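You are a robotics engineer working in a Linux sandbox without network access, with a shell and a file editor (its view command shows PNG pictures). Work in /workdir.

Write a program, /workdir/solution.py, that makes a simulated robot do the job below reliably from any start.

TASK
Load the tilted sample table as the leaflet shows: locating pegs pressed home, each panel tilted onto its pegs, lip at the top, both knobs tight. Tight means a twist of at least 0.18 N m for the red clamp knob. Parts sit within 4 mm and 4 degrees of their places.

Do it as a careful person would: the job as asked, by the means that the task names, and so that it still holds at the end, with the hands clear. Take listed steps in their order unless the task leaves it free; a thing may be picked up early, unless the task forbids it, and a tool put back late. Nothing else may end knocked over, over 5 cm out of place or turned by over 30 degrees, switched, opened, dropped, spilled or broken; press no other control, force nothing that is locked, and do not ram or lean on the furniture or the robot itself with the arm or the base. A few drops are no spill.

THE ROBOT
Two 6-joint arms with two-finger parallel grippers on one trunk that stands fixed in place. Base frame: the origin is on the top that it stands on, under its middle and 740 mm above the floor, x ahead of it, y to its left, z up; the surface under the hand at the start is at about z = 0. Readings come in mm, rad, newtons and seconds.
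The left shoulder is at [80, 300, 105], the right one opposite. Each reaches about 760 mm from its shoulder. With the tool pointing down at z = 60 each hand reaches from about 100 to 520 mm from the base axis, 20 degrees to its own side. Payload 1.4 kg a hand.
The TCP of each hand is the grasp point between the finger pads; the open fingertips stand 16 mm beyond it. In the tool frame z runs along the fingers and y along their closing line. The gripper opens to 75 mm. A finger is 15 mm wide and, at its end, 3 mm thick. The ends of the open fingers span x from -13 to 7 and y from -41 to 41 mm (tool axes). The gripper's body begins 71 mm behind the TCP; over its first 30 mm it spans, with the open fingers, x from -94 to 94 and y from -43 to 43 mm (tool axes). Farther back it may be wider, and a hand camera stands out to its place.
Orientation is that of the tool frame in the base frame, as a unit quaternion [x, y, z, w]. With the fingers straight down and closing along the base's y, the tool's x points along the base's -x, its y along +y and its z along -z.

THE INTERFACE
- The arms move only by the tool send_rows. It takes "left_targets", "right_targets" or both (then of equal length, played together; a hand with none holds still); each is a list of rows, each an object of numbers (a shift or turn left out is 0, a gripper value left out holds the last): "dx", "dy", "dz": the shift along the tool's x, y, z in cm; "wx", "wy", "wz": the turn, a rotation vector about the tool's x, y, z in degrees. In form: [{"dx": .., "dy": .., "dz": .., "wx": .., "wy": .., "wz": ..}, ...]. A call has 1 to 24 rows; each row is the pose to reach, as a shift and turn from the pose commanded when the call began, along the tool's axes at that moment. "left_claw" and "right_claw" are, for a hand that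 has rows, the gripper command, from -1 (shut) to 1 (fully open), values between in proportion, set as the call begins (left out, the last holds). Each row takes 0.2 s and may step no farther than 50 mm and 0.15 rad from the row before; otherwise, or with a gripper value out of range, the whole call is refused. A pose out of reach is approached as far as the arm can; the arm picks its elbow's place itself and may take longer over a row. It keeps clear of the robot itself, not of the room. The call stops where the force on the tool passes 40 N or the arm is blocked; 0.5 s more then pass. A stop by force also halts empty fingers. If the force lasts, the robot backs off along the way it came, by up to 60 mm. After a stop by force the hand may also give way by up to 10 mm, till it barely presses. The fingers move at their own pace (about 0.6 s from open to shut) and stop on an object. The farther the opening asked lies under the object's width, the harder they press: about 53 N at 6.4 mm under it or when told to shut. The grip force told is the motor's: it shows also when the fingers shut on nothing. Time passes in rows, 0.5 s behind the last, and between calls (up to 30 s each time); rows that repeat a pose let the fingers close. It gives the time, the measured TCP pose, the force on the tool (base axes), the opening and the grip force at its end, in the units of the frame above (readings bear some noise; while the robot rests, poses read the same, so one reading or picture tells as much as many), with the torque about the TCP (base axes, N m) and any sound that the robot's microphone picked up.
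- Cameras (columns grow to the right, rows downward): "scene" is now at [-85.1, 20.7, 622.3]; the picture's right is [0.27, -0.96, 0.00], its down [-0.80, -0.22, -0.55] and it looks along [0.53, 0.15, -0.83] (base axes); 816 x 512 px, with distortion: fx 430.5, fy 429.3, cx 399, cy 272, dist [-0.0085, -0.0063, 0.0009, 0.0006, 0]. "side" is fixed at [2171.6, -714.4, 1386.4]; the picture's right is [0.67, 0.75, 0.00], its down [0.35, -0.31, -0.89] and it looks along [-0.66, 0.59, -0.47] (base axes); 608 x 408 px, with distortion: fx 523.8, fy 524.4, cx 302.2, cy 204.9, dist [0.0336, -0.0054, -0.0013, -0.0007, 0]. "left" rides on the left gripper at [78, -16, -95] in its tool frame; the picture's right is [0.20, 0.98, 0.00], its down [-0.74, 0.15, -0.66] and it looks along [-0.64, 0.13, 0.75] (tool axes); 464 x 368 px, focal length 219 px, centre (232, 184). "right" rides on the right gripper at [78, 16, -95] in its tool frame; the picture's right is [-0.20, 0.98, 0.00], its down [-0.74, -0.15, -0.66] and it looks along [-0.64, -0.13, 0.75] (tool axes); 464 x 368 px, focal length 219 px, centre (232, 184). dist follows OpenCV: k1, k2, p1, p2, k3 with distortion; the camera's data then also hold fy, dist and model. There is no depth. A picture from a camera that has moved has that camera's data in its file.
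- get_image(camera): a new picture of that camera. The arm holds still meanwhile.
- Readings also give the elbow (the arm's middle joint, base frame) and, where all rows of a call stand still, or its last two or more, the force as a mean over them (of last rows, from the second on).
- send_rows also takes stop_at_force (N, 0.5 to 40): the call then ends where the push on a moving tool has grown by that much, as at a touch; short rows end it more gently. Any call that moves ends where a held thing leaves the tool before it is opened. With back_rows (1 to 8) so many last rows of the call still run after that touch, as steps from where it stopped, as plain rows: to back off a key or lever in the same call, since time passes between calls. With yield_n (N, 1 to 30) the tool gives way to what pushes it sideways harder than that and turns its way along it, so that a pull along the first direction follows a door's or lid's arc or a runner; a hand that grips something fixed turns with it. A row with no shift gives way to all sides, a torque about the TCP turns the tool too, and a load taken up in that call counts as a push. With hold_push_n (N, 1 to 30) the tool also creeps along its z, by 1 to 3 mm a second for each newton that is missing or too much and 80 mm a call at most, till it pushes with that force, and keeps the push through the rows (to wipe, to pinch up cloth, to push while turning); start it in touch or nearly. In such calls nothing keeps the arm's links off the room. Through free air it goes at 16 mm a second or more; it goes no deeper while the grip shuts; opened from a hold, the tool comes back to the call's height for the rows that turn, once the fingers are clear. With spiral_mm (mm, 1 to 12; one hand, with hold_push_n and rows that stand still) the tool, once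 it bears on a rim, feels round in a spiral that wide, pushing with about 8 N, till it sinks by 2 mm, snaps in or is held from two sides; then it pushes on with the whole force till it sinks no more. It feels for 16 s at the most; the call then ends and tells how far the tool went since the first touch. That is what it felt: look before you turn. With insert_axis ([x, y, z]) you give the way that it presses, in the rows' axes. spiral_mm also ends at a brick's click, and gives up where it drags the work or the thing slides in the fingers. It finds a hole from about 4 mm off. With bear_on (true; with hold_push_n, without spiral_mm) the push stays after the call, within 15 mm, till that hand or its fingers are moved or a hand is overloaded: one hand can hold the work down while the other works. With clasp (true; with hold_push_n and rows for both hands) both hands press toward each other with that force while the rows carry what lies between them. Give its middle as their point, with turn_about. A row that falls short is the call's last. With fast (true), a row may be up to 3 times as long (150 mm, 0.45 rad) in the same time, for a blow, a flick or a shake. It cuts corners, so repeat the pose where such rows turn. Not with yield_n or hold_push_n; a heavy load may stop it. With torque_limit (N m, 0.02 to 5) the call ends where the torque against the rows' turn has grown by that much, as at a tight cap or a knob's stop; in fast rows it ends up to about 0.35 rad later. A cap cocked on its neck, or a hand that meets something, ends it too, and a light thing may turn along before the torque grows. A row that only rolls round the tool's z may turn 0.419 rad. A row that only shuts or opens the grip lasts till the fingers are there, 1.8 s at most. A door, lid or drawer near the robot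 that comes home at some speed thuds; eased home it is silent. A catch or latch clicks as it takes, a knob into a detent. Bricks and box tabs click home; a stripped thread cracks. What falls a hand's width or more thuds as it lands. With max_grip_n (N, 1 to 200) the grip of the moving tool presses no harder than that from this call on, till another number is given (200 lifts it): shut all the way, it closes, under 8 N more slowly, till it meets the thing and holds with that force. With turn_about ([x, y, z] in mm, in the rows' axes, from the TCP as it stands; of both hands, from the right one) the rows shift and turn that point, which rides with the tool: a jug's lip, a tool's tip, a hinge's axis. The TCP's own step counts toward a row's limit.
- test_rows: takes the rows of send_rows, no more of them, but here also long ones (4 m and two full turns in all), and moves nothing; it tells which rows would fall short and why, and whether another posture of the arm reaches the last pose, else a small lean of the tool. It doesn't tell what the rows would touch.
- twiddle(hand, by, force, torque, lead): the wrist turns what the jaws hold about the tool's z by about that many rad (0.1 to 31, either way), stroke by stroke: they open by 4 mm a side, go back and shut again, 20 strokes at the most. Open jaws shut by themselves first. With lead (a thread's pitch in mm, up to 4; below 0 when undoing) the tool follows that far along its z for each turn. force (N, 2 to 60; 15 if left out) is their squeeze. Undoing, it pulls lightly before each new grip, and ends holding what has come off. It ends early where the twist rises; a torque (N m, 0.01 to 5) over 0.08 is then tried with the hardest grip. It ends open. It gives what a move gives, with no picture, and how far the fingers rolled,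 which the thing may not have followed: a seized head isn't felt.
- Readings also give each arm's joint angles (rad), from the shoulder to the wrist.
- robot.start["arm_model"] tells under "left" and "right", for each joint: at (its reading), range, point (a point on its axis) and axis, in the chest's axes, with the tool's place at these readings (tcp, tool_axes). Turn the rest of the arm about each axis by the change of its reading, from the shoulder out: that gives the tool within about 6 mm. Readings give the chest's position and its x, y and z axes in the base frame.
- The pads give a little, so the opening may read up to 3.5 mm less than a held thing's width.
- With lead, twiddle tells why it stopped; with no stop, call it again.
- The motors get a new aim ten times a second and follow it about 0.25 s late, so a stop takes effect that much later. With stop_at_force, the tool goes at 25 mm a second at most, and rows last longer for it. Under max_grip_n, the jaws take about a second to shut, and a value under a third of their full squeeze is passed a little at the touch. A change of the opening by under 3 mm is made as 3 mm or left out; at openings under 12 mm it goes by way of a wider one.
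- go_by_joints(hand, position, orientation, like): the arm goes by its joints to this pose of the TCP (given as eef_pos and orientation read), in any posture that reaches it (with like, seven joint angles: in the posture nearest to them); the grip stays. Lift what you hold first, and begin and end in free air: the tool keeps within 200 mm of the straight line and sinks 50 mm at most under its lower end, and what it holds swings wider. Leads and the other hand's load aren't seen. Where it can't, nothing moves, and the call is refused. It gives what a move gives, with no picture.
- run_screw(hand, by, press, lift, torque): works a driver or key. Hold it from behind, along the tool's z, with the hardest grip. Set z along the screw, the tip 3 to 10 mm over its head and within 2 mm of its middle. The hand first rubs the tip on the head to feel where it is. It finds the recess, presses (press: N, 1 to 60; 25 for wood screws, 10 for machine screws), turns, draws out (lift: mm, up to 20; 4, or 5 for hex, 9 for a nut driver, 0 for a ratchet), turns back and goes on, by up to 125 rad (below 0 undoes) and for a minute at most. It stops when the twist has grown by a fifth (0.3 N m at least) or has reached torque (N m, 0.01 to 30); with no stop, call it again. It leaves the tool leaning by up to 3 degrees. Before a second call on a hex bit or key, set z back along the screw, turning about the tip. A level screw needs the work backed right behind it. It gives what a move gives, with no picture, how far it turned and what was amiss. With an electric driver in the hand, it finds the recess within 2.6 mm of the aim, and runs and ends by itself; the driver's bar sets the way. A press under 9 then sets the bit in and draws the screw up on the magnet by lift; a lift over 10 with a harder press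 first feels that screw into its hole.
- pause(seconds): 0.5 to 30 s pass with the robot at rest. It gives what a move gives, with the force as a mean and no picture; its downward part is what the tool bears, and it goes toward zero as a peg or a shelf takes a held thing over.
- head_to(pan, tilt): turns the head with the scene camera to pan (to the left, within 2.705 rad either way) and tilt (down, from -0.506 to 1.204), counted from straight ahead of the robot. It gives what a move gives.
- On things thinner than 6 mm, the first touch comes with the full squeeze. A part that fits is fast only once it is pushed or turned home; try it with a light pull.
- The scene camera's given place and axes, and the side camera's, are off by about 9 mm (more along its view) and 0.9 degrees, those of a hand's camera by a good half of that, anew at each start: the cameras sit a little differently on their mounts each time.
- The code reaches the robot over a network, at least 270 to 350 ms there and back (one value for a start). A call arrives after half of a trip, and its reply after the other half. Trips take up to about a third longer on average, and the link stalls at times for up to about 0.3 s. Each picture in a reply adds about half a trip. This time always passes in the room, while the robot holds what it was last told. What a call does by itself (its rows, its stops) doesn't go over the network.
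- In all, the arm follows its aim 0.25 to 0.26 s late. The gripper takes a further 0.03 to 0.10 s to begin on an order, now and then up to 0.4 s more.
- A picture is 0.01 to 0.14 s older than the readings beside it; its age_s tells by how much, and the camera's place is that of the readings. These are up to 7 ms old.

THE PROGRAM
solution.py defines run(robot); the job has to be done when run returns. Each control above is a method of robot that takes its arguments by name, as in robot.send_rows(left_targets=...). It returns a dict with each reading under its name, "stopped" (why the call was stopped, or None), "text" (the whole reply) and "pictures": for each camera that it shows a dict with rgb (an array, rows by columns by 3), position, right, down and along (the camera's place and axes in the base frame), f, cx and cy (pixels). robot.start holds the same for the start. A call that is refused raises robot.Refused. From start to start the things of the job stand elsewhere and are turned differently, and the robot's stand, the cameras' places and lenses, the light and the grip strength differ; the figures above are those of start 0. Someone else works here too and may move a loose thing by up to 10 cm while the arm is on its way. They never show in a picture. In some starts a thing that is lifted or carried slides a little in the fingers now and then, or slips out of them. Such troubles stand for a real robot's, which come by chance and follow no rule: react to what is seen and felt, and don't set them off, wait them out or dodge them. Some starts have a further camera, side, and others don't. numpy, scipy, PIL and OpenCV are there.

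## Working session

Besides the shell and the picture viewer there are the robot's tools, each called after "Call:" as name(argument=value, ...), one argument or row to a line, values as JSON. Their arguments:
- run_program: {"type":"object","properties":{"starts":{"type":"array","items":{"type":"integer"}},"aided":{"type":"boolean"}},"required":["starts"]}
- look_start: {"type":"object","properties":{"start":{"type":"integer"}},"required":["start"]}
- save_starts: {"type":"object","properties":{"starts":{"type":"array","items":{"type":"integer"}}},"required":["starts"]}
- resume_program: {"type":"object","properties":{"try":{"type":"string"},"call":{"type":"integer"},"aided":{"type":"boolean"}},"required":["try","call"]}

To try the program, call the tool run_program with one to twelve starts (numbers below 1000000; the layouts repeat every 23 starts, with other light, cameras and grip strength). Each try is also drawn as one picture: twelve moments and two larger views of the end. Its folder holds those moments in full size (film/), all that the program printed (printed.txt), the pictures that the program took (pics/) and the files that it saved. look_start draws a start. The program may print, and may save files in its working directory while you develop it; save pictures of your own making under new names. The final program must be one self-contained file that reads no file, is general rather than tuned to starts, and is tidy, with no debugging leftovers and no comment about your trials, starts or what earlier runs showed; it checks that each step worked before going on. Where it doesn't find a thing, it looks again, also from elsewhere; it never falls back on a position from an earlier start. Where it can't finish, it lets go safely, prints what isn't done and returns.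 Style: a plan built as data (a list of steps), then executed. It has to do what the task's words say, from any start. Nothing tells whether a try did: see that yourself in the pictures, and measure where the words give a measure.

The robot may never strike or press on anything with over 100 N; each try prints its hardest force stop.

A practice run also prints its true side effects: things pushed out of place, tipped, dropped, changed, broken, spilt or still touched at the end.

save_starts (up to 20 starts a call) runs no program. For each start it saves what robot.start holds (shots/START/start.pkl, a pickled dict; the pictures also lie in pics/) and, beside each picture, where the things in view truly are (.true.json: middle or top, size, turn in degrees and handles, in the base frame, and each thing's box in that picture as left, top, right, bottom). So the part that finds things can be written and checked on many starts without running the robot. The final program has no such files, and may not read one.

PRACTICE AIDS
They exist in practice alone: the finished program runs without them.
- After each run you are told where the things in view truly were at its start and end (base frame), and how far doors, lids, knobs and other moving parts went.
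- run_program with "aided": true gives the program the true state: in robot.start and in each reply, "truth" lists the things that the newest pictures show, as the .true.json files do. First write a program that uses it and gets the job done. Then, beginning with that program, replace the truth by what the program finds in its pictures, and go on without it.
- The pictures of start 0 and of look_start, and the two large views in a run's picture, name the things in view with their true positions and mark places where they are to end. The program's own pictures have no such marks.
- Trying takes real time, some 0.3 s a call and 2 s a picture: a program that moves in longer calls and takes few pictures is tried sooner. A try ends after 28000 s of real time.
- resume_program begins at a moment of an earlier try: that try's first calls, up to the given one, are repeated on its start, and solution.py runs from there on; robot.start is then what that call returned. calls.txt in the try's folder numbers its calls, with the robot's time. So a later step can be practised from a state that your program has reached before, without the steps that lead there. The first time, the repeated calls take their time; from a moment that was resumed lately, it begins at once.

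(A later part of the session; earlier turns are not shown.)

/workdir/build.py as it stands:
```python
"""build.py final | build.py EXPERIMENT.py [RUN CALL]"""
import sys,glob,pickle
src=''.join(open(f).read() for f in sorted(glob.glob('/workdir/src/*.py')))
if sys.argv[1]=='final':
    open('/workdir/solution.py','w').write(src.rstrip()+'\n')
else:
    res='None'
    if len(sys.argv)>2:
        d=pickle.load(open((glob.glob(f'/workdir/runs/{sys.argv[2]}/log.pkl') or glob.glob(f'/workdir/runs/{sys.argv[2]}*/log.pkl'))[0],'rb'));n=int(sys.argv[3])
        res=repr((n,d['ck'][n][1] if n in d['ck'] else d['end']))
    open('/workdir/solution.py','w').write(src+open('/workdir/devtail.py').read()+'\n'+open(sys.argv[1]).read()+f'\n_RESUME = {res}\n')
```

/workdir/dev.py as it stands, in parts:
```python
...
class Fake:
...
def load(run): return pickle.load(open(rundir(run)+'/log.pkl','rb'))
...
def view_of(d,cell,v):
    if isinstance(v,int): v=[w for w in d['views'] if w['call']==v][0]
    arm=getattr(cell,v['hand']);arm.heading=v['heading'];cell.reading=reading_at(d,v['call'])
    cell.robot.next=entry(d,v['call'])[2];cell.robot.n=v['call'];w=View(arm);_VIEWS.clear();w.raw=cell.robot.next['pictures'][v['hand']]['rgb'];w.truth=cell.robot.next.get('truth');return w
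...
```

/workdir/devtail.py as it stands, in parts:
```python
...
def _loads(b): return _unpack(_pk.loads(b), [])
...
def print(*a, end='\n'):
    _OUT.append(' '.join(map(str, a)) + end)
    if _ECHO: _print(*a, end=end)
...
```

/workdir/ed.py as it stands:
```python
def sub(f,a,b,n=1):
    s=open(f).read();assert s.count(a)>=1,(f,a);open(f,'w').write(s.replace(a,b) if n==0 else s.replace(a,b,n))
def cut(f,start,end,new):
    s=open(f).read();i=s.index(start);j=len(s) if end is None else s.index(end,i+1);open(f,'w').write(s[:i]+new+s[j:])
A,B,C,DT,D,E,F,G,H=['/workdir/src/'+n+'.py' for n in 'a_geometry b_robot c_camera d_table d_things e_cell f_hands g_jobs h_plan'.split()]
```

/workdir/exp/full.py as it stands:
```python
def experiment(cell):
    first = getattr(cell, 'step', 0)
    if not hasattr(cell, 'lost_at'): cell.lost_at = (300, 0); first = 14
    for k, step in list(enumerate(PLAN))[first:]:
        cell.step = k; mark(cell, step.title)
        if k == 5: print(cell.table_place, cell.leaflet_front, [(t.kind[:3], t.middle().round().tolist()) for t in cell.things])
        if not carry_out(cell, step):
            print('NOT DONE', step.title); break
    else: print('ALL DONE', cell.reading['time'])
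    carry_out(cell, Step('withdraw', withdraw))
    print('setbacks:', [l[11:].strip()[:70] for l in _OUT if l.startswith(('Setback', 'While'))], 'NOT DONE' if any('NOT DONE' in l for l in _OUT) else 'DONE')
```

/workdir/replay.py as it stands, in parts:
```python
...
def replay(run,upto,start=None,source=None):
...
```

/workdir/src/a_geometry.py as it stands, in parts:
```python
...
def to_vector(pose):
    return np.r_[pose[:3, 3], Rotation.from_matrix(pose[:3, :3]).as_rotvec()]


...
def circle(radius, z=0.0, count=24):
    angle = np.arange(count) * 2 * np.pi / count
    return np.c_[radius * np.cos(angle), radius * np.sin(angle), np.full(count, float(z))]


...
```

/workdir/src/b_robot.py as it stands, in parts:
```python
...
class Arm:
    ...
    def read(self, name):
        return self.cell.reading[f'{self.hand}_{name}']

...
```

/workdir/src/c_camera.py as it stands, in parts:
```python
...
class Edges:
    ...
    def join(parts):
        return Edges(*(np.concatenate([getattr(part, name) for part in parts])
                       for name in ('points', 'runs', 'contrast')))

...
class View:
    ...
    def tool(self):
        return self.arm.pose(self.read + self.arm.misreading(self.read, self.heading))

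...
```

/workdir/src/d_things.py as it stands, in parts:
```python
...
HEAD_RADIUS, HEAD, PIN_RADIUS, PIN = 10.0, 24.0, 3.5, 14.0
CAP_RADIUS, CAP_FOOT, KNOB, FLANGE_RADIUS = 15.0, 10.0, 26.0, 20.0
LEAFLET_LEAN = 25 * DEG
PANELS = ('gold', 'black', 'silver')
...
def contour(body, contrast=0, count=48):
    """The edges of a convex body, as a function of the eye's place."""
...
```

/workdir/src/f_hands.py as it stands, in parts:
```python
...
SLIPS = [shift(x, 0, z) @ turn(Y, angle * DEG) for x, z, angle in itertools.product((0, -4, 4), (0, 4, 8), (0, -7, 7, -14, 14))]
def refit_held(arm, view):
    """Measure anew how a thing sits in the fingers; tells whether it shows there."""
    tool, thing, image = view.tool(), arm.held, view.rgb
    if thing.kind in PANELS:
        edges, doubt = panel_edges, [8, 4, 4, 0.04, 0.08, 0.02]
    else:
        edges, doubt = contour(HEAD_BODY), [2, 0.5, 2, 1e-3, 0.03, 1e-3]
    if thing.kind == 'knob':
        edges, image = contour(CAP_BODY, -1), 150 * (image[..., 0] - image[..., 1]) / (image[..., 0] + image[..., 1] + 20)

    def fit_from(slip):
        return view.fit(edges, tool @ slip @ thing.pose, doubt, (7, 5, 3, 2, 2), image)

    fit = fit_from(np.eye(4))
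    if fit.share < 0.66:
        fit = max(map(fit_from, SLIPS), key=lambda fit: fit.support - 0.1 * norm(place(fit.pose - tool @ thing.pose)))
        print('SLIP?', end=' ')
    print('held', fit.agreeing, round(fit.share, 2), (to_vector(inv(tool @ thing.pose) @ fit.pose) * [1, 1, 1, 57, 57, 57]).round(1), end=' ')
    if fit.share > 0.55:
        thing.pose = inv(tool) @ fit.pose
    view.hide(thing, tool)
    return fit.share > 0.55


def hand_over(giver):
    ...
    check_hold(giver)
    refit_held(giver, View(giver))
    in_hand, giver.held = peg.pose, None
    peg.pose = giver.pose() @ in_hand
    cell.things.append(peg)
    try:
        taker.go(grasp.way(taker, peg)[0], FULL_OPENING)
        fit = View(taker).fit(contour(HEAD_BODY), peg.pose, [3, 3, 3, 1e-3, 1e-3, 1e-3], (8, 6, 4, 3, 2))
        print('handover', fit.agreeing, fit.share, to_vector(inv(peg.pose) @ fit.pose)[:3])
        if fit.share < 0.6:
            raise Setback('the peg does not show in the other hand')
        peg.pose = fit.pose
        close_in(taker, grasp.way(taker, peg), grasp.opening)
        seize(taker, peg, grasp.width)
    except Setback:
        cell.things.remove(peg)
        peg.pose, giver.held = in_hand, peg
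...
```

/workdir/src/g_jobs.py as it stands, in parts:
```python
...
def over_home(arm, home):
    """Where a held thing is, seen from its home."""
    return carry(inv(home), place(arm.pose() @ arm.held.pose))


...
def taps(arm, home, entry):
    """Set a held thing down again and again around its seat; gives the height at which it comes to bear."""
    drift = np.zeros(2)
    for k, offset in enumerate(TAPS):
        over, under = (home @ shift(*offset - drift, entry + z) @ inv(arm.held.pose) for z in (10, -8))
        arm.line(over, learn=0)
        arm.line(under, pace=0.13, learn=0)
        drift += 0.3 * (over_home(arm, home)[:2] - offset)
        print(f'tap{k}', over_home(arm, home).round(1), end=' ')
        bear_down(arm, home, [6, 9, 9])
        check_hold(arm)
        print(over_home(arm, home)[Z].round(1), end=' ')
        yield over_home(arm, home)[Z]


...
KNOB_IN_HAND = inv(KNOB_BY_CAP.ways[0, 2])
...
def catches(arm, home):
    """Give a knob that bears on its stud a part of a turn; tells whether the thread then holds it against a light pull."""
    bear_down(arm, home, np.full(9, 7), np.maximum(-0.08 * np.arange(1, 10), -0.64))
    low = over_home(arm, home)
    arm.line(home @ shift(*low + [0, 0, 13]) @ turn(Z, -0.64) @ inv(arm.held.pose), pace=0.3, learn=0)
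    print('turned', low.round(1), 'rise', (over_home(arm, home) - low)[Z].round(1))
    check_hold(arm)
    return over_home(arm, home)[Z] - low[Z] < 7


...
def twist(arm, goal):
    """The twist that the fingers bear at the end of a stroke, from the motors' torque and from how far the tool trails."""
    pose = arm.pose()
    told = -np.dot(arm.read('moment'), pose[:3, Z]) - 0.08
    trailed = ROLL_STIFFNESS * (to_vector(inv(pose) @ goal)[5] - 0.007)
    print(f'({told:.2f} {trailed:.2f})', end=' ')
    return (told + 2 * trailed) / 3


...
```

View /workdir/v/a.png

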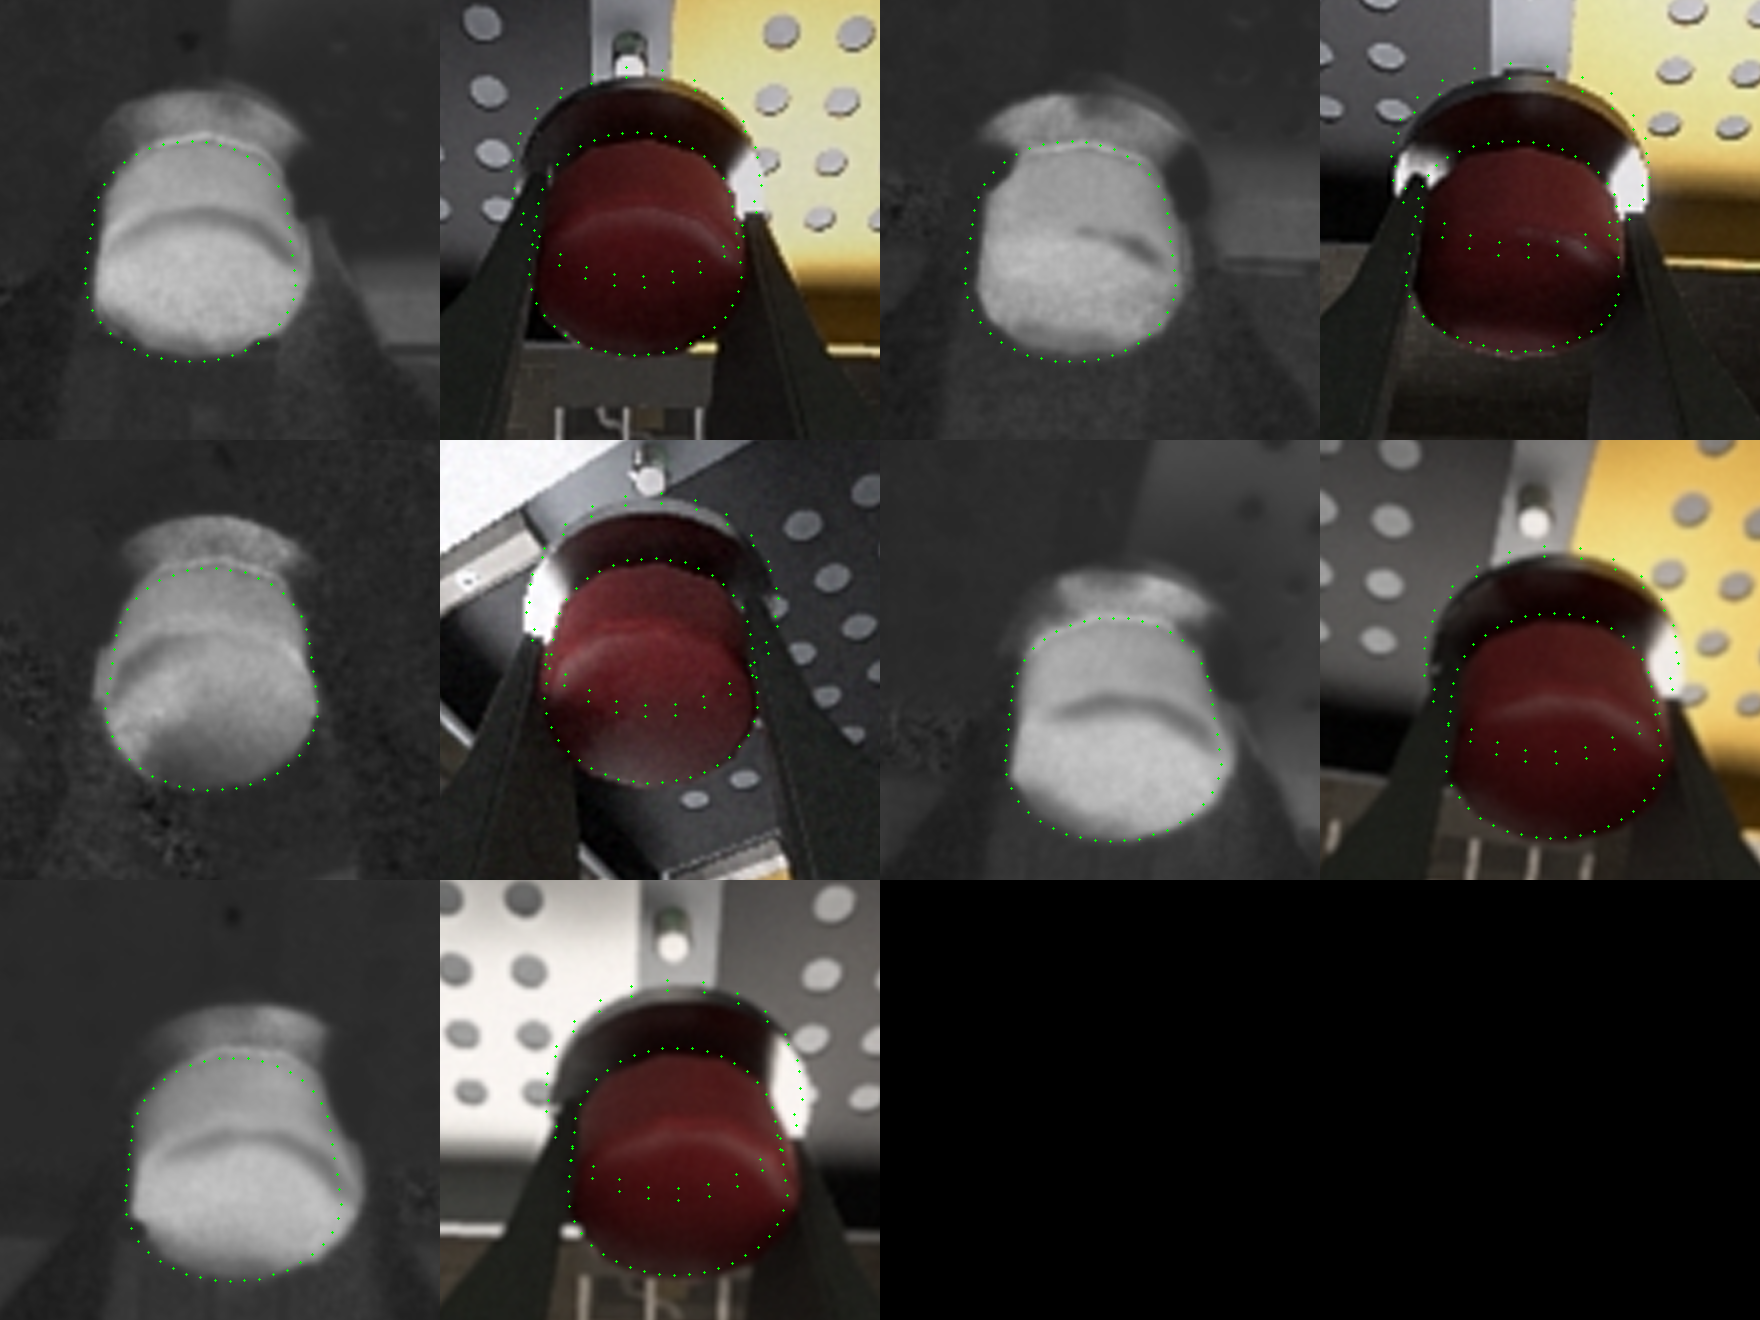

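```bash
cd /workdir && export OMP_NUM_THREADS=1; cat > t5.py <<'E'
from replay import *
from dev import *
import dev
V=[]
for run,calls in (('40_3',(356,469,573)),('40_2',None)):
    d=load(run)
    if calls is None: calls=[v['call'] for v in d['views'] if v['call']>447 and 25<v['opening']<35]
    for call in calls:
        ns,c,fr=replay(run,call-1)
        c2=dev._loads(ns['_freeze'](c));c2.robot=Fake(None)
        V.append(view_of(d,c2,call))
for name,f in (('R-G',lambda im:im[...,0]-im[...,1]),('R-.5G',lambda im:2*(im[...,0]-.6*im[...,1]))):
  for foot_,r,top in ((10,15,26),(11,15,26),(12,15,26),(11,15,25),(12,15.5,26),(11,14.5,26)):
    body=np.vstack([circle(r,foot_),circle(r,top-1),circle(r-1,top)]);o=[]
    for v in V:
        P=v.tool()@KNOB_IN_HAND
        fit=v.fit(contour(body,-1),P,[2,.5,2,1e-3,.03,1e-3],(7,5,3,2,2),f(v.rgb))
        o.append((round(fit.share,2),round(fit.support),to_vector(inv(P)@fit.pose)[[0,2]].round(1).tolist()))
    print(name,foot_,r,top,o)
E
python3 t5.py
```

```text
R-G 10 15 26 [(0.65, 6, [-0.3, -0.4]), (0.48, 4, [-0.2, -0.8]), (0.96, 12, [-0.9, 0.1]), (0.9, 8, [0.0, 0.2]), (0.64, 7, [-0.9, 0.2])]
R-G 11 15 26 [(0.74, 8, [-0.9, -0.1]), (0.57, 5, [-0.0, -0.8]), (0.91, 11, [-1.4, 0.4]), (0.9, 9, [-0.5, 0.5]), (0.68, 7, [-1.4, 0.2])]
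R-G 12 15 26 [(0.77, 8, [-1.2, -0.0]), (0.67, 7, [-0.3, -0.8]), (0.82, 10, [-1.8, 0.3]), (0.86, 8, [-1.0, 0.4]), (0.59, 7, [-1.8, -0.2])]
R-G 11 15 25 [(0.74, 8, [-1.0, 0.5]), (0.67, 8, [0.1, -0.3]), (0.65, 10, [-1.4, 0.4]), (0.67, 7, [-0.6, 0.7]), (0.57, 6, [-1.3, 0.1])]
R-G 12 15.5 26 [(0.73, 7, [-0.7, -0.6]), (0.39, 5, [-0.1, -0.7]), (0.95, 11, [-1.1, -0.3]), (0.9, 9, [-0.5, 0.0]), (0.76, 8, [-1.4, -0.0])]
R-G 11 14.5 26 [(0.78, 7, [-1.3, 0.4]), (0.78, 8, [-0.2, -0.5]), (0.57, 8, [-1.8, 0.0]), (0.64, 8, [-1.0, 0.5]), (0.48, 6, [-1.6, -0.3])]
R-.5G 10 15 26 [(0.59, 10, [-0.4, 0.3]), (0.59, 8, [0.6, -1.1]), (0.91, 15, [-0.7, 0.1]), (0.75, 11, [-0.4, 1.4]), (0.59, 8, [-1.1, 0.9])]
R-.5G 11 15 26 [(0.59, 9, [-0.9, 0.2]), (0.67, 11, [0.3, -0.9]), (0.77, 14, [-1.3, 0.6]), (0.6, 10, [-0.6, 0.7]), (0.55, 9, [-1.4, 0.2])]
R-.5G 12 15 26 [(0.55, 10, [-1.4, 0.3]), (0.75, 14, [-0.4, -0.3]), (0.82, 13, [-1.9, 0.9]), (0.62, 11, [-0.9, -0.0]), (0.55, 9, [-1.7, -0.2])]
R-.5G 11 15 25 [(0.45, 9, [-1.0, 0.6]), (0.75, 14, [-0.1, 0.4]), (0.73, 11, [-1.4, 1.0]), (0.62, 10, [-0.5, 0.3]), (0.52, 9, [-1.4, 0.1])]
R-.5G 12 15.5 26 [(0.64, 10, [-1.0, 0.4]), (0.74, 10, [0.3, -1.2]), (0.86, 14, [-1.0, -0.1]), (0.57, 10, [-0.6, 0.6]), (0.6, 8, [-1.4, 0.2])]
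R-.5G 11 14.5 26 [(0.52, 9, [-1.4, 0.7]), (0.74, 14, [-0.4, 0.2]), (0.65, 12, [-1.8, 0.4]), (0.55, 10, [-0.8, 0.1]), (0.48, 8, [-1.6, -0.2])]
```

```bash
cd /workdir && python3 - <<'E'
from ed import *
sub(F,"150 * (image[..., 0] - image[..., 1]) / (image[..., 0] + image[..., 1] + 20)","2 * (image[..., 0] - image[..., 1])")
cut(F,"    if fit.share < 0.66:\n        fit = max(map","    print('held'",'''    if fit.share < 0.66:
        slid = max(map(fit_from, SLIPS), key=lambda fit: fit.support)
        print('SLIP?', round(slid.support / max(fit.support, 1), 2), end=' ')
        fit = slid if slid.support > (1.1 if thing.kind in PANELS else 1.6) * fit.support else fit
''')
sub(F,"fit.share > 0.55","fit.share > 0.5",0)
sub(D,"15.0, 10.0, 26.0, 20.0","15.0, 11.0, 26.0, 20.0")
sub(G,"        print(f'tap{k}', over_home(arm, home).round(1), end=' ')\n","        print(f'{k}:', *over_home(arm, home).round(1), end=' ')\n")
sub(G,"print('turned', low.round(1), 'rise', (over_home(arm, home) - low)[Z].round(1))","print('rise', (over_home(arm, home) - low)[Z].round(1), end='; ')")
sub(G,"print(over_home(arm, home)[Z].round(1), end=' ')","print('>', over_home(arm, home)[Z].round(1), end='; ')")
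sub(G,"    print(f'({told:.2f} {trailed:.2f})', end=' ')\n","    print(f'({told:.2f} {trailed:.2f})' if told + trailed > 0.15 else '.', end=' ')\n")
sub(F,"print('handover', fit.agreeing, fit.share,","print('handover', fit.agreeing, round(fit.share, 2),")
E
cat > summ.py <<'E'
"""summ.py RUN: one line a start"""
import glob,sys,re
for f in sorted(glob.glob(f'/workdir/runs/{int(sys.argv[1]):03d}_*/out.txt'),key=lambda f:int(re.findall(r'start(\d+)',f)[0])):
    s=open(f).read();parts=re.split(r'--- ',s)[1:];o=[]
    for p in parts:
        h=p.split('\n')[0]
        if 'peg' in h[:10]: o.append('p%d'%len(re.findall(r'\d+: ',p))+'h'*p.count('handover')+'r'*p.count('put '))
        elif 'tilt' in h: o.append('P%d'%p.count('flat')+'r'*p.count('put '))
        elif 'start the' in h: o.append('k%d'%p.count('rise')+'r'*p.count('put '))
        elif 'tighten' in h: o.append('t'+(re.findall(r'tight (\d+)',p) or ['?'])[0])
    print(f.split('/')[3],' '.join(o),'| slip?',s.count('SLIP?'),'|',re.findall(r'real (\d+)',s)[-1],re.findall(r'ALL DONE \d+|NOT DONE.*',s))
    for l in re.findall(r'(?:Setback in|While|REFUSED|Traceback|\w*Error).*',s): print('     ',l[:170])
E
python3 summ.py 40 | head -4; python3 build.py exp/full.py
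```

```text
040_start1 p0 p0 p0 p0hrrr | slip? 0 | 347 ['NOT DONE press peg 3 home', 'NOT DONE']
      Setback in "press peg 3 home": row 1 steps farther than a row can; nothing moved.
      While freeing the right hand: row 1 steps farther than a row can; nothing moved.
      While freeing the right hand: no free spot for the peg.
```

Call:
run_program(
  starts=[1,4,5,6,7,8,9,10,11,12,14,22],
)

```text
start 1: the program ran to its end; ended at 420 s after 234 calls; force stops 0; side effects: none; picture: runs/041_start1/film.png
truly, at the start (base frame, mm): silver sample panel middle [268.0, 372.0, 41.0], turned -64.0 degrees; gold sample panel middle [469.0, 472.0, 41.0], turned -113.0 degrees; black sample panel middle [541.0, -136.0, 41.0], turned -57.0 degrees; white locating peg middle [241.0, -29.0, 10.0], turned 76.0 degrees; white locating peg middle [296.0, 51.0, 10.0], turned 31.0 degrees; white locating peg middle [300.0, -148.0, 25.0], turned -98.0 degrees; white locating peg middle [353.0, -156.0, 25.0], turned -98.0 degrees; white locating peg middle [172.0, -238.0, 10.0], turned 126.0 degrees; white locating peg middle [346.0, -207.0, 25.0], turned -98.0 degrees; red clamp knob middle [405.0, -318.0, 13.0], turned -68.0 degrees; red clamp knob middle [538.0, -287.0, 13.0], turned 30.0 degrees; peg block middle [327.0, -152.0, 10.0], turned -98.0 degrees; panel rest middle [268.0, 372.0, 15.0], turned -64.0 degrees; panel rest middle [541.0, -136.0, 15.0], turned -57.0 degrees; panel rest middle [469.0, 472.0, 15.0], turned -113.0 degrees; batch tag carton middle [750.0, -485.0, 45.0], turned -101.0 degrees
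truly, at the end (base frame, mm): silver sample panel middle [268.0, 372.0, 41.0], turned -64.0 degrees; gold sample panel middle [469.0, 472.0, 41.0], turned -113.0 degrees; black sample panel middle [541.0, -136.0, 41.0], turned -57.0 degrees; white locating peg middle [241.0, -29.0, 10.0], turned 76.0 degrees; white locating peg middle [378.0, 55.0, 67.0], turned -68.0 degrees; white locating peg middle [379.0, 119.0, 67.0], turned -57.0 degrees; white locating peg middle [172.0, -238.0, 10.0], turned 126.0 degrees; white locating peg middle [379.0, -7.0, 67.0], turned -50.0 degrees; red clamp knob middle [405.0, -318.0, 13.0], turned -68.0 degrees; red clamp knob middle [538.0, -287.0, 13.0], turned 30.0 degrees; panel rest middle [268.0, 372.0, 15.0], turned -64.0 degrees; panel rest middle [469.0, 472.0, 15.0], turned -113.0 degrees; peg block middle [326.0, -152.0, 10.0], turned -98.0 degrees
setbacks: ['"press peg 3 home": the fingers were held up on their way in.', '"press peg 3 home": the peg does not keep still.', '"press peg 3 home": the fingers were held up on their way in.', '"press peg 3 home": the peg does not keep still.', '"press peg 3 home": the fingers were held up on their way in.'] NOT DONE

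calls 234 pictures 46 cpu 35.8

start 4: the program ran to its end; ended at 1104 s after 466 calls; force stops 0; side effects: none; picture: runs/041_start4/film.png
truly, at the start (base frame, mm): silver sample panel middle [245.0, 388.0, 41.0], turned -82.0 degrees; gold sample panel middle [490.0, 429.0, 41.0], turned -79.0 degrees; black sample panel middle [549.0, -188.0, 41.0], turned -80.0 degrees; white locating peg middle [199.0, 18.0, 10.0], turned -46.0 degrees; white locating peg middle [305.0, 50.0, 10.0], turned -32.0 degrees; white locating peg middle [203.0, -142.0, 10.0], turned 56.0 degrees; white locating peg middle [326.0, -161.0, 25.0], turned -90.0 degrees; white locating peg middle [171.0, -227.0, 10.0], turned -54.0 degrees; white locating peg middle [405.0, -174.0, 10.0], turned -93.0 degrees; red clamp knob middle [524.0, -305.0, 13.0], turned -75.0 degrees; red clamp knob middle [341.0, -320.0, 13.0], turned 24.0 degrees; peg block middle [299.0, -161.0, 10.0], turned -90.0 degrees; panel rest middle [490.0, 429.0, 15.0], turned -79.0 degrees; panel rest middle [549.0, -188.0, 15.0], turned -80.0 degrees; batch tag carton middle [750.0, -485.0, 45.0], turned -101.0 degrees
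truly, at the end (base frame, mm): silver sample panel middle [245.0, 388.0, 41.0], turned -82.0 degrees; gold sample panel middle [490.0, 429.0, 41.0], turned -79.0 degrees; black sample panel middle [549.0, -188.0, 41.0], turned -80.0 degrees; white locating peg middle [199.0, 18.0, 10.0], turned -46.0 degrees; white locating peg middle [150.0, -32.0, 10.0], turned -134.0 degrees; white locating peg middle [203.0, -142.0, 10.0], turned 56.0 degrees; white locating peg middle [171.0, -227.0, 10.0], turned -54.0 degrees; white locating peg middle [405.0, -174.0, 10.0], turned -93.0 degrees; red clamp knob middle [524.0, -305.0, 13.0], turned -75.0 degrees; red clamp knob middle [341.0, -320.0, 13.0], turned 24.0 degrees; panel rest middle [245.0, 388.0, 15.0], turned -82.0 degrees; panel rest middle [490.0, 429.0, 15.0], turned -79.0 degrees; peg block middle [305.0, -160.0, 10.0], turned -89.0 degrees
setbacks: ['"press peg 6 home": peg 6 did not go home.', '"press peg 6 home": the peg does not show in the other hand.', '"press peg 6 home": the peg is not where it was seen.', '"press peg 6 home": the peg does not show in the other hand.', '"press peg 6 home": the right hand cannot get at the peg.'] NOT DONE

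calls 466 pictures 141 cpu 147.7

start 5: the program ran to its end; ended at 1267 s after 584 calls; force stops 0; side effects: none; picture: runs/041_start5/film.png
truly, at the start (base frame, mm): silver sample panel middle [206.0, 397.0, 41.0], turned -68.0 degrees; gold sample panel middle [407.0, 415.0, 41.0], turned -81.0 degrees; black sample panel middle [492.0, -116.0, 41.0], turned -97.0 degrees; white locating peg middle [266.0, -13.0, 10.0], turned -125.0 degrees; white locating peg middle [258.0, 64.0, 10.0], turned -144.0 degrees; white locating peg middle [78.0, -69.0, 10.0], turned -8.0 degrees; white locating peg middle [342.0, -170.0, 25.0], turned -90.0 degrees; white locating peg middle [406.0, -315.0, 10.0], turned 162.0 degrees; white locating peg middle [342.0, -222.0, 25.0], turned -90.0 degrees; red clamp knob middle [275.0, -368.0, 13.0], turned -121.0 degrees; red clamp knob middle [423.0, -381.0, 13.0], turned 177.0 degrees; panel rest middle [206.0, 397.0, 15.0], turned -68.0 degrees; panel rest middle [407.0, 415.0, 15.0], turned -81.0 degrees; peg block middle [315.0, -170.0, 10.0], turned -90.0 degrees; panel rest middle [492.0, -116.0, 15.0], turned -97.0 degrees; batch tag carton middle [750.0, -485.0, 45.0], turned -101.0 degrees
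truly, at the end (base frame, mm): silver sample panel middle [432.0, 25.0, 133.0], turned -90.0 degrees; gold sample panel middle [432.0, 277.0, 133.0], turned -90.0 degrees; black sample panel middle [432.0, 151.0, 133.0], turned -90.0 degrees; white locating peg middle [379.0, 245.0, 67.0], turned -114.0 degrees; white locating peg middle [378.0, 181.0, 67.0], turned -92.0 degrees; white locating peg middle [379.0, 307.0, 67.0], turned -103.0 degrees; white locating peg middle [379.0, 55.0, 67.0], turned -52.0 degrees; white locating peg middle [378.0, 119.0, 67.0], turned -97.0 degrees; white locating peg middle [379.0, -7.0, 67.0], turned -40.0 degrees; red clamp knob middle [433.0, 213.0, 139.0], turned -119.0 degrees; red clamp knob middle [433.0, 87.0, 139.0], turned -166.0 degrees; panel rest middle [206.0, 397.0, 15.0], turned -68.0 degrees; panel rest middle [406.0, 415.0, 15.0], turned -81.0 degrees; peg block middle [314.0, -170.0, 10.0], turned -90.0 degrees
setbacks: ['"press peg 1 home": no free spot for the peg.'] DONE

calls 584 pictures 81 cpu 51.4

start 6: the program ran to its end; ended at 689 s after 346 calls; force stops 0; side effects: none; picture: runs/041_start6/film.png
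truly, at the start (base frame, mm): silver sample panel middle [230.0, 402.0, 41.0], turned -71.0 degrees; gold sample panel middle [447.0, 410.0, 41.0], turned -92.0 degrees; black sample panel middle [506.0, -208.0, 41.0], turned -59.0 degrees; white locating peg middle [200.0, -51.0, 10.0], turned 174.0 degrees; white locating peg middle [356.0, -206.0, 10.0], turned -101.0 degrees; white locating peg middle [109.0, -140.0, 10.0], turned 175.0 degrees; white locating peg middle [292.0, -220.0, 25.0], turned -90.0 degrees; white locating peg middle [258.0, -326.0, 10.0], turned -21.0 degrees; red clamp knob middle [317.0, -409.0, 13.0], turned -74.0 degrees; red clamp knob middle [562.0, -372.0, 13.0], turned -44.0 degrees; panel rest middle [506.0, -208.0, 15.0], turned -59.0 degrees; panel rest middle [230.0, 402.0, 15.0], turned -71.0 degrees; peg block middle [265.0, -220.0, 10.0], turned -90.0 degrees; panel rest middle [447.0, 410.0, 15.0], turned -92.0 degrees; batch tag carton middle [700.0, -535.0, 45.0], turned -101.0 degrees; leaflet middle [647.0, 542.0, 133.0], turned -92.0 degrees
truly, at the end (base frame, mm): silver sample panel middle [230.0, 402.0, 41.0], turned -71.0 degrees; gold sample panel middle [447.0, 410.0, 41.0], turned -92.0 degrees; black sample panel middle [506.0, -208.0, 41.0], turned -59.0 degrees; white locating peg middle [329.0, 131.0, 67.0], turned -103.0 degrees; white locating peg middle [362.0, -158.0, 10.0], turned -180.0 degrees; white locating peg middle [329.0, 69.0, 67.0], turned -68.0 degrees; white locating peg middle [329.0, -57.0, 67.0], turned -69.0 degrees; white locating peg middle [329.0, 5.0, 67.0], turned -69.0 degrees; white locating peg middle [328.0, 195.0, 67.0], turned -87.0 degrees; red clamp knob middle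 [317.0, -409.0, 13.0], turned -74.0 degrees; red clamp knob middle [562.0, -372.0, 13.0], turned -44.0 degrees; panel rest middle [230.0, 402.0, 15.0], turned -71.0 degrees; panel rest middle [447.0, 410.0, 15.0], turned -92.0 degrees; peg block middle [265.0, -220.0, 10.0], turned -90.0 degrees
setbacks: ['"press peg 1 home": the fingers missed the peg.', '"press peg 1 home": the peg is not where it was seen.', '"press peg 1 home": no free spot for the peg.', '"press peg 1 home": no free spot for the peg.', '"press peg 1 home": no free spot for the peg.'] NOT DONE

calls 346 pictures 63 cpu 49.5

start 7: the program ran to its end; ended at 390 s after 185 calls; force stops 0; side effects: none; picture: runs/041_start7/film.png
truly, at the start (base frame, mm): silver sample panel middle [197.0, 422.0, 41.0], turned -113.0 degrees; gold sample panel middle [414.0, 425.0, 41.0], turned -108.0 degrees; black sample panel middle [560.0, -96.0, 41.0], turned -74.0 degrees; white locating peg middle [260.0, -20.0, 25.0], turned -90.0 degrees; white locating peg middle [282.0, -205.0, 10.0], turned -5.0 degrees; white locating peg middle [260.0, -72.0, 25.0], turned -90.0 degrees; white locating peg middle [206.0, -123.0, 25.0], turned -90.0 degrees; white locating peg middle [295.0, -135.0, 10.0], turned -31.0 degrees; red clamp knob middle [465.0, -337.0, 13.0], turned -37.0 degrees; red clamp knob middle [547.0, -264.0, 13.0], turned 41.0 degrees; panel rest middle [197.0, 422.0, 15.0], turned -113.0 degrees; panel rest middle [414.0, 425.0, 15.0], turned -108.0 degrees; panel rest middle [560.0, -96.0, 15.0], turned -74.0 degrees; peg block middle [233.0, -71.0, 10.0], turned -90.0 degrees; batch tag carton middle [700.0, -485.0, 45.0], turned -101.0 degrees; leaflet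 middle [644.0, 587.0, 133.0], turned -89.0 degrees
truly, at the end (base frame, mm): silver sample panel middle [197.0, 422.0, 41.0], turned -113.0 degrees; gold sample panel middle [414.0, 425.0, 41.0], turned -108.0 degrees; black sample panel middle [560.0, -96.0, 41.0], turned -74.0 degrees; white locating peg middle [329.0, 119.0, 67.0], turned -91.0 degrees; white locating peg middle [276.0, -246.0, 10.0], turned -89.0 degrees; white locating peg middle [329.0, 55.0, 67.0], turned -69.0 degrees; white locating peg middle [328.0, -7.0, 67.0], turned -111.0 degrees; white locating peg middle [295.0, -135.0, 10.0], turned -31.0 degrees; red clamp knob middle [465.0, -337.0, 13.0], turned -37.0 degrees; red clamp knob middle [547.0, -264.0, 13.0], turned 41.0 degrees; panel rest middle [197.0, 422.0, 15.0], turned -113.0 degrees; panel rest middle [414.0, 425.0, 15.0], turned -108.0 degrees
setbacks: ['"press peg 3 home": no free spot for the peg.', '"press peg 3 home": no free spot for the peg.', '"press peg 3 home": no free spot for the peg.', '"press peg 3 home": no free spot for the peg.', '"press peg 3 home": no free spot for the peg.'] NOT DONE

calls 185 pictures 46 cpu 56.3

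start 8: the program ran to its end; ended at 750 s after 353 calls; force stops 0; side effects: none; picture: runs/041_start8/film.png
truly, at the start (base frame, mm): silver sample panel middle [227.0, 288.0, 41.0], turned -74.0 degrees; gold sample panel middle [460.0, 451.0, 41.0], turned -61.0 degrees; black sample panel middle [597.0, -160.0, 41.0], turned -108.0 degrees; white locating peg middle [188.0, -28.0, 10.0], turned -119.0 degrees; white locating peg middle [391.0, -164.0, 10.0], turned -97.0 degrees; white locating peg middle [136.0, -178.0, 10.0], turned 123.0 degrees; white locating peg middle [378.0, -272.0, 10.0], turned -27.0 degrees; white locating peg middle [200.0, -215.0, 10.0], turned 90.0 degrees; white locating peg middle [372.0, -320.0, 10.0], turned 0.0 degrees; red clamp knob middle [540.0, -397.0, 13.0], turned 129.0 degrees; red clamp knob middle [444.0, -341.0, 13.0], turned -8.0 degrees; peg block middle [315.0, -220.0, 10.0], turned -90.0 degrees; panel rest middle [227.0, 288.0, 15.0], turned -74.0 degrees; panel rest middle [460.0, 451.0, 15.0], turned -61.0 degrees; panel rest middle [597.0, -160.0, 15.0], turned -108.0 degrees; leaflet middle [712.0, 538.0, 133.0], turned -95.0 degrees
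truly, at the end (base frame, mm): silver sample panel middle [227.0, 288.0, 41.0], turned -74.0 degrees; gold sample panel middle [460.0, 451.0, 41.0], turned -61.0 degrees; black sample panel middle [597.0, -160.0, 41.0], turned -108.0 degrees; white locating peg middle [379.0, -57.0, 67.0], turned -69.0 degrees; white locating peg middle [263.0, -42.0, 10.0], turned -180.0 degrees; white locating peg middle [140.0, -272.0, 10.0], turned 8.0 degrees; white locating peg middle [378.0, -272.0, 10.0], turned -27.0 degrees; white locating peg middle [379.0, 69.0, 67.0], turned -95.0 degrees; white locating peg middle [379.0, 5.0, 67.0], turned -51.0 degrees; red clamp knob middle [540.0, -397.0, 13.0], turned 129.0 degrees; red clamp knob middle [444.0, -341.0, 13.0], turned -8.0 degrees; panel rest middle [227.0, 288.0, 15.0], turned -74.0 degrees; panel rest middle [460.0, 451.0, 15.0], turned -61.0 degrees; peg block middle [315.0, -220.0, 10.0], turned -90.0 degrees
ree spot for the peg.', '"press peg 5 home": no free spot for the peg.', '"press peg 4 home": no free spot for the peg.', '"press peg 3 home": the peg is not where it was seen.', '"press peg 3 home": the peg is not where it was seen.', '"press peg 3 home": the peg is not where it was seen.', '"press peg 3 home": no free spot for the peg.', '"press peg 3 home": no free spot for the peg.'] NOT DONE

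calls 353 pictures 73 cpu 81.0

start 9: the program ran to its end; ended at 985 s after 431 calls; force stops 0; side effects: none; picture: runs/041_start9/film.png
truly, at the start (base frame, mm): silver sample panel middle [242.0, 275.0, 41.0], turned -82.0 degrees; gold sample panel middle [457.0, 330.0, 41.0], turned -73.0 degrees; black sample panel middle [497.0, -208.0, 41.0], turned -91.0 degrees; white locating peg middle [234.0, -99.0, 10.0], turned 110.0 degrees; white locating peg middle [386.0, -215.0, 10.0], turned -118.0 degrees; white locating peg middle [137.0, -150.0, 10.0], turned -109.0 degrees; white locating peg middle [342.0, -270.0, 25.0], turned -90.0 degrees; white locating peg middle [288.0, -322.0, 25.0], turned -90.0 degrees; white locating peg middle [475.0, -346.0, 10.0], turned 83.0 degrees; red clamp knob middle [544.0, -307.0, 13.0], turned -88.0 degrees; red clamp knob middle [574.0, -433.0, 13.0], turned 37.0 degrees; panel rest middle [242.0, 275.0, 15.0], turned -82.0 degrees; peg block middle [315.0, -270.0, 10.0], turned -90.0 degrees; panel rest middle [497.0, -208.0, 15.0], turned -91.0 degrees; panel rest middle [457.0, 330.0, 15.0], turned -73.0 degrees; leaflet middle [713.0, 484.0, 133.0], turned -94.0 degrees
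truly, at the end (base frame, mm): silver sample panel middle [242.0, 275.0, 41.0], turned -82.0 degrees; gold sample panel middle [457.0, 330.0, 41.0], turned -73.0 degrees; black sample panel middle [497.0, -208.0, 41.0], turned -91.0 degrees; white locating peg middle [379.0, 19.0, 67.0], turned -69.0 degrees; white locating peg middle [386.0, -215.0, 10.0], turned -118.0 degrees; white locating peg middle [379.0, 145.0, 67.0], turned -96.0 degrees; white locating peg middle [379.0, -45.0, 67.0], turned 167.0 degrees; white locating peg middle [379.0, -107.0, 67.0], turned -28.0 degrees; white locating peg middle [378.0, 81.0, 67.0], turned -75.0 degrees; red clamp knob middle [544.0, -307.0, 13.0], turned -88.0 degrees; red clamp knob middle [574.0, -433.0, 13.0], turned 37.0 degrees; panel rest middle [242.0, 275.0, 15.0], turned -82.0 degrees; peg block middle [315.0, -270.0, 10.0], turned -90.0 degrees; panel rest middle [457.0, 330.0, 15.0], turned -73.0 degrees
setbacks: ['"press peg 2 home": no free spot for the peg.', '"press peg 2 home": no free spot for the peg.', '"press peg 1 home": no peg can be taken.', '"press peg 1 home": no peg can be taken.', '"press peg 1 home": no peg can be taken.', '"press peg 1 home": no peg can be taken.', '"press peg 1 home": no peg can be taken.'] NOT DONE

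calls 431 pictures 101 cpu 88.5

start 10: the program ran to its end; ended at 590 s after 280 calls; force stops 0; side effects: none; picture: runs/041_start10/film.png
truly, at the start (base frame, mm): silver sample panel middle [264.0, 364.0, 41.0], turned -60.0 degrees; gold sample panel middle [479.0, 417.0, 41.0], turned -97.0 degrees; black sample panel middle [584.0, -175.0, 41.0], turned -119.0 degrees; white locating peg middle [175.0, -114.0, 10.0], turned 76.0 degrees; white locating peg middle [251.0, 44.0, 10.0], turned 93.0 degrees; white locating peg middle [228.0, -125.0, 10.0], turned 12.0 degrees; white locating peg middle [346.0, -176.0, 25.0], turned -88.0 degrees; white locating peg middle [120.0, -149.0, 10.0], turned 174.0 degrees; white locating peg middle [348.0, -228.0, 25.0], turned -88.0 degrees; red clamp knob middle [448.0, -151.0, 13.0], turned -144.0 degrees; red clamp knob middle [422.0, -306.0, 13.0], turned -99.0 degrees; peg block middle [319.0, -177.0, 10.0], turned -88.0 degrees; panel rest middle [264.0, 364.0, 15.0], turned -60.0 degrees; panel rest middle [479.0, 417.0, 15.0], turned -97.0 degrees; panel rest middle [584.0, -175.0, 15.0], turned -119.0 degrees; batch tag carton middle [750.0, -485.0, 45.0], turned -101.0 degrees
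truly, at the end (base frame, mm): silver sample panel middle [264.0, 364.0, 41.0], turned -60.0 degrees; gold sample panel middle [479.0, 417.0, 41.0], turned -97.0 degrees; black sample panel middle [584.0, -175.0, 41.0], turned -119.0 degrees; white locating peg middle [162.0, -102.0, 10.0], turned 150.0 degrees; white locating peg middle [378.0, 119.0, 67.0], turned 70.0 degrees; white locating peg middle [378.0, 245.0, 67.0], turned -141.0 degrees; white locating peg middle [379.0, 55.0, 67.0], turned -49.0 degrees; white locating peg middle [379.0, 181.0, 67.0], turned -104.0 degrees; white locating peg middle [379.0, -7.0, 67.0], turned -37.0 degrees; red clamp knob middle [448.0, -151.0, 13.0], turned -144.0 degrees; red clamp knob middle [422.0, -306.0, 13.0], turned -99.0 degrees; panel rest middle [264.0, 364.0, 15.0], turned -60.0 degrees; panel rest middle [479.0, 417.0, 15.0], turned -97.0 degrees; peg block middle [320.0, -177.0, 10.0], turned -87.0 degrees
setbacks: ['"press peg 2 home": no free spot for the peg.', '"press peg 1 home": no free spot for the peg.', '"press peg 1 home": no free spot for the peg.', '"press peg 1 home": no free spot for the peg.', '"press peg 1 home": no free spot for the peg.', '"press peg 1 home": no free spot for the peg.'] NOT DONE

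calls 280 pictures 58 cpu 61.2

start 11: the program ran to its end; ended at 1434 s after 674 calls; force stops 0; side effects: none; picture: runs/041_start11/film.png
truly, at the start (base frame, mm): silver sample panel middle [233.0, 424.0, 41.0], turned -110.0 degrees; gold sample panel middle [437.0, 433.0, 41.0], turned -74.0 degrees; black sample panel middle [541.0, -150.0, 41.0], turned -106.0 degrees; red clamp knob middle [303.0, -374.0, 13.0], turned 168.0 degrees; red clamp knob middle [528.0, -396.0, 13.0], turned -120.0 degrees; peg block middle [265.0, -220.0, 10.0], turned -90.0 degrees; panel rest middle [233.0, 424.0, 15.0], turned -110.0 degrees; panel rest middle [437.0, 433.0, 15.0], turned -74.0 degrees; panel rest middle [541.0, -150.0, 15.0], turned -106.0 degrees; batch tag carton middle [700.0, -535.0, 45.0], turned -101.0 degrees; leaflet middle [676.0, 544.0, 133.0], turned -87.0 degrees
truly, at the end (base frame, mm): silver sample panel middle [382.0, -28.0, 133.0], turned -90.0 degrees; gold sample panel middle [382.0, 227.0, 133.0], turned -90.0 degrees; black sample panel middle [382.0, 101.0, 133.0], turned -90.0 degrees; white locating peg middle [328.0, 69.0, 67.0], turned -51.0 degrees; white locating peg middle [329.0, 131.0, 67.0], turned 75.0 degrees; white locating peg middle [329.0, 5.0, 67.0], turned -139.0 degrees; red clamp knob middle [383.0, 163.0, 139.0], turned 179.0 degrees; panel rest middle [233.0, 424.0, 15.0], turned -110.0 degrees; panel rest middle [437.0, 433.0, 15.0], turned -74.0 degrees; peg block middle [264.0, -220.0, 10.0], turned -90.0 degrees
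e spot for the peg.', '"press peg 1 home": no free spot for the peg.', '"start the left knob": the fingers were held up on their way in.', '"start the left knob": the fingers were held up on their way in.', '"start the left knob": the fingers were held up on their way in.', '"start the right knob": the right hand cannot get at the knob.', '"start the right knob": no free spot for the knob.'] DONE

calls 674 pictures 87 cpu 71.5

start 12: the program ran to its end; ended at 262 s after 131 calls; force stops 0; side effects: none; picture: runs/041_start12/film.png
truly, at the start (base frame, mm): silver sample panel middle [255.0, 355.0, 41.0], turned -128.0 degrees; gold sample panel middle [471.0, 330.0, 41.0], turned -99.0 degrees; black sample panel middle [504.0, -269.0, 41.0], turned -90.0 degrees; white locating peg middle [305.0, -61.0, 10.0], turned 173.0 degrees; white locating peg middle [254.0, -101.0, 10.0], turned 62.0 degrees; white locating peg middle [195.0, -205.0, 25.0], turned -79.0 degrees; white locating peg middle [369.0, -246.0, 10.0], turned 48.0 degrees; white locating peg middle [204.0, -256.0, 25.0], turned -79.0 degrees; white locating peg middle [257.0, -246.0, 25.0], turned -79.0 degrees; red clamp knob middle [435.0, -377.0, 13.0], turned -170.0 degrees; red clamp knob middle [703.0, -395.0, 13.0], turned -41.0 degrees; panel rest middle [471.0, 330.0, 15.0], turned -99.0 degrees; panel rest middle [504.0, -269.0, 15.0], turned -90.0 degrees; panel rest middle [255.0, 355.0, 15.0], turned -128.0 degrees; peg block middle [221.0, -200.0, 10.0], turned -79.0 degrees; leaflet middle [723.0, 422.0, 133.0], turned -89.0 degrees
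truly, at the end (base frame, mm): silver sample panel middle [255.0, 355.0, 41.0], turned -128.0 degrees; gold sample panel middle [471.0, 330.0, 41.0], turned -99.0 degrees; black sample panel middle [504.0, -269.0, 41.0], turned -90.0 degrees; white locating peg middle [305.0, -61.0, 10.0], turned 173.0 degrees; white locating peg middle [254.0, -101.0, 10.0], turned 62.0 degrees; white locating peg middle [379.0, -45.0, 67.0], turned -111.0 degrees; white locating peg middle [369.0, -246.0, 10.0], turned 48.0 degrees; white locating peg middle [379.0, 19.0, 67.0], turned -97.0 degrees; white locating peg middle [379.0, -107.0, 67.0], turned -68.0 degrees; red clamp knob middle [435.0, -377.0, 13.0], turned -170.0 degrees; red clamp knob middle [703.0, -395.0, 13.0], turned -41.0 degrees; panel rest middle [255.0, 355.0, 15.0], turned -128.0 degrees; peg block middle [221.0, -200.0, 10.0], turned -79.0 degrees; panel rest middle [471.0, 330.0, 15.0], turned -99.0 degrees; panel rest middle [504.0, -269.0, 15.0], turned -90.0 degrees
setbacks: ['"press peg 3 home": the right hand cannot get at the peg.', '"press peg 3 home": the peg is not where it was seen.', '"press peg 3 home": the peg is not where it was seen.', '"press peg 3 home": the peg is not where it was seen.', '"press peg 3 home": the peg is not where it was seen.'] NOT DONE

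calls 131 pictures 41 cpu 28.1

start 14: the program ran to its end; ended at 560 s after 272 calls; force stops 0; side effects: none; picture: runs/041_start14/film.png
truly, at the start (base frame, mm): silver sample panel middle [222.0, 279.0, 41.0], turned -56.0 degrees; gold sample panel middle [392.0, 453.0, 41.0], turned -102.0 degrees; black sample panel middle [484.0, -189.0, 41.0], turned -76.0 degrees; white locating peg middle [116.0, -86.0, 25.0], turned -68.0 degrees; white locating peg middle [294.0, -114.0, 10.0], turned -20.0 degrees; white locating peg middle [135.0, -134.0, 25.0], turned -68.0 degrees; white locating peg middle [337.0, -205.0, 10.0], turned 81.0 degrees; white locating peg middle [285.0, -244.0, 10.0], turned 61.0 degrees; white locating peg middle [205.0, -162.0, 25.0], turned -68.0 degrees; red clamp knob middle [540.0, -303.0, 13.0], turned -120.0 degrees; red clamp knob middle [612.0, -287.0, 13.0], turned 165.0 degrees; panel rest middle [222.0, 279.0, 15.0], turned -56.0 degrees; panel rest middle [484.0, -189.0, 15.0], turned -76.0 degrees; panel rest middle [392.0, 453.0, 15.0], turned -102.0 degrees; peg block middle [160.0, -124.0, 10.0], turned -68.0 degrees; batch tag carton middle [700.0, -535.0, 45.0], turned -101.0 degrees
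truly, at the end (base frame, mm): silver sample panel middle [222.0, 279.0, 41.0], turned -56.0 degrees; gold sample panel middle [392.0, 453.0, 41.0], turned -102.0 degrees; black sample panel middle [484.0, -189.0, 41.0], turned -76.0 degrees; white locating peg middle [329.0, 5.0, 67.0], turned -103.0 degrees; white locating peg middle [329.0, 195.0, 67.0], turned -153.0 degrees; white locating peg middle [329.0, 69.0, 67.0], turned -129.0 degrees; white locating peg middle [328.0, 131.0, 67.0], turned -106.0 degrees; white locating peg middle [282.0, -241.0, 10.0], turned 121.0 degrees; white locating peg middle [329.0, -57.0, 67.0], turned -89.0 degrees; red clamp knob middle [540.0, -303.0, 13.0], turned -120.0 degrees; red clamp knob middle [612.0, -287.0, 13.0], turned 165.0 degrees; panel rest middle [392.0, 453.0, 15.0], turned -102.0 degrees; panel rest middle [222.0, 279.0, 15.0], turned -56.0 degrees; peg block middle [160.0, -124.0, 10.0], turned -68.0 degrees; panel rest middle [484.0, -189.0, 15.0], turned -76.0 degrees
setbacks: ['"press peg 2 home": the peg does not show in the other hand.', '"press peg 1 home": no free spot for the peg.', '"press peg 1 home": no free spot for the peg.', '"press peg 1 home": no free spot for the peg.', '"press peg 1 home": no free spot for the peg.', '"press peg 1 home": no free spot for the peg.'] NOT DONE

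calls 272 pictures 58 cpu 58.4

start 22: the program ran to its end; ended at 534 s after 253 calls; force stops 0; side effects: none; picture: runs/041_start22/film.png
truly, at the start (base frame, mm): silver sample panel middle [244.0, 258.0, 41.0], turned -89.0 degrees; gold sample panel middle [469.0, 342.0, 41.0], turned -111.0 degrees; black sample panel middle [459.0, -296.0, 41.0], turned -71.0 degrees; white locating peg middle [181.0, -125.0, 10.0], turned 5.0 degrees; white locating peg middle [221.0, -340.0, 25.0], turned -89.0 degrees; white locating peg middle [275.0, -339.0, 25.0], turned -89.0 degrees; white locating peg middle [154.0, -394.0, 10.0], turned 18.0 degrees; white locating peg middle [276.0, -391.0, 25.0], turned -89.0 degrees; red clamp knob middle [358.0, -498.0, 13.0], turned 12.0 degrees; red clamp knob middle [427.0, -456.0, 13.0], turned 65.0 degrees; panel rest middle [469.0, 342.0, 15.0], turned -111.0 degrees; panel rest middle [244.0, 258.0, 15.0], turned -89.0 degrees; leaflet middle [678.0, 414.0, 133.0], turned -92.0 degrees; peg block middle [248.0, -340.0, 10.0], turned -89.0 degrees; panel rest middle [459.0, -296.0, 15.0], turned -71.0 degrees
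truly, at the end (base frame, mm): silver sample panel middle [244.0, 258.0, 41.0], turned -89.0 degrees; gold sample panel middle [469.0, 342.0, 41.0], turned -111.0 degrees; black sample panel middle [459.0, -296.0, 41.0], turned -71.0 degrees; white locating peg middle [329.0, 31.0, 67.0], turned 75.0 degrees; white locating peg middle [262.0, -113.0, 10.0], turned -151.0 degrees; white locating peg middle [329.0, -31.0, 67.0], turned -130.0 degrees; white locating peg middle [105.0, -421.0, 10.0], turned -70.0 degrees; red clamp knob middle [358.0, -498.0, 13.0], turned 12.0 degrees; red clamp knob middle [427.0, -456.0, 13.0], turned 65.0 degrees; peg block middle [248.0, -340.0, 10.0], turned -89.0 degrees; panel rest middle [244.0, 258.0, 15.0], turned -89.0 degrees; panel rest middle [469.0, 342.0, 15.0], turned -111.0 degrees; panel rest middle [459.0, -296.0, 15.0], turned -71.0 degrees
setbacks: ['"press peg 2 home": the peg is not where it was seen.', '"press peg 2 home": the fingers were held up on their way in.', '"press peg 2 home": the peg does not keep still.', '"press peg 2 home": the fingers were held up on their way in.', '"press peg 2 home": the peg does not keep still.'] NOT DONE

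calls 253 pictures 59 cpu 45.2
```

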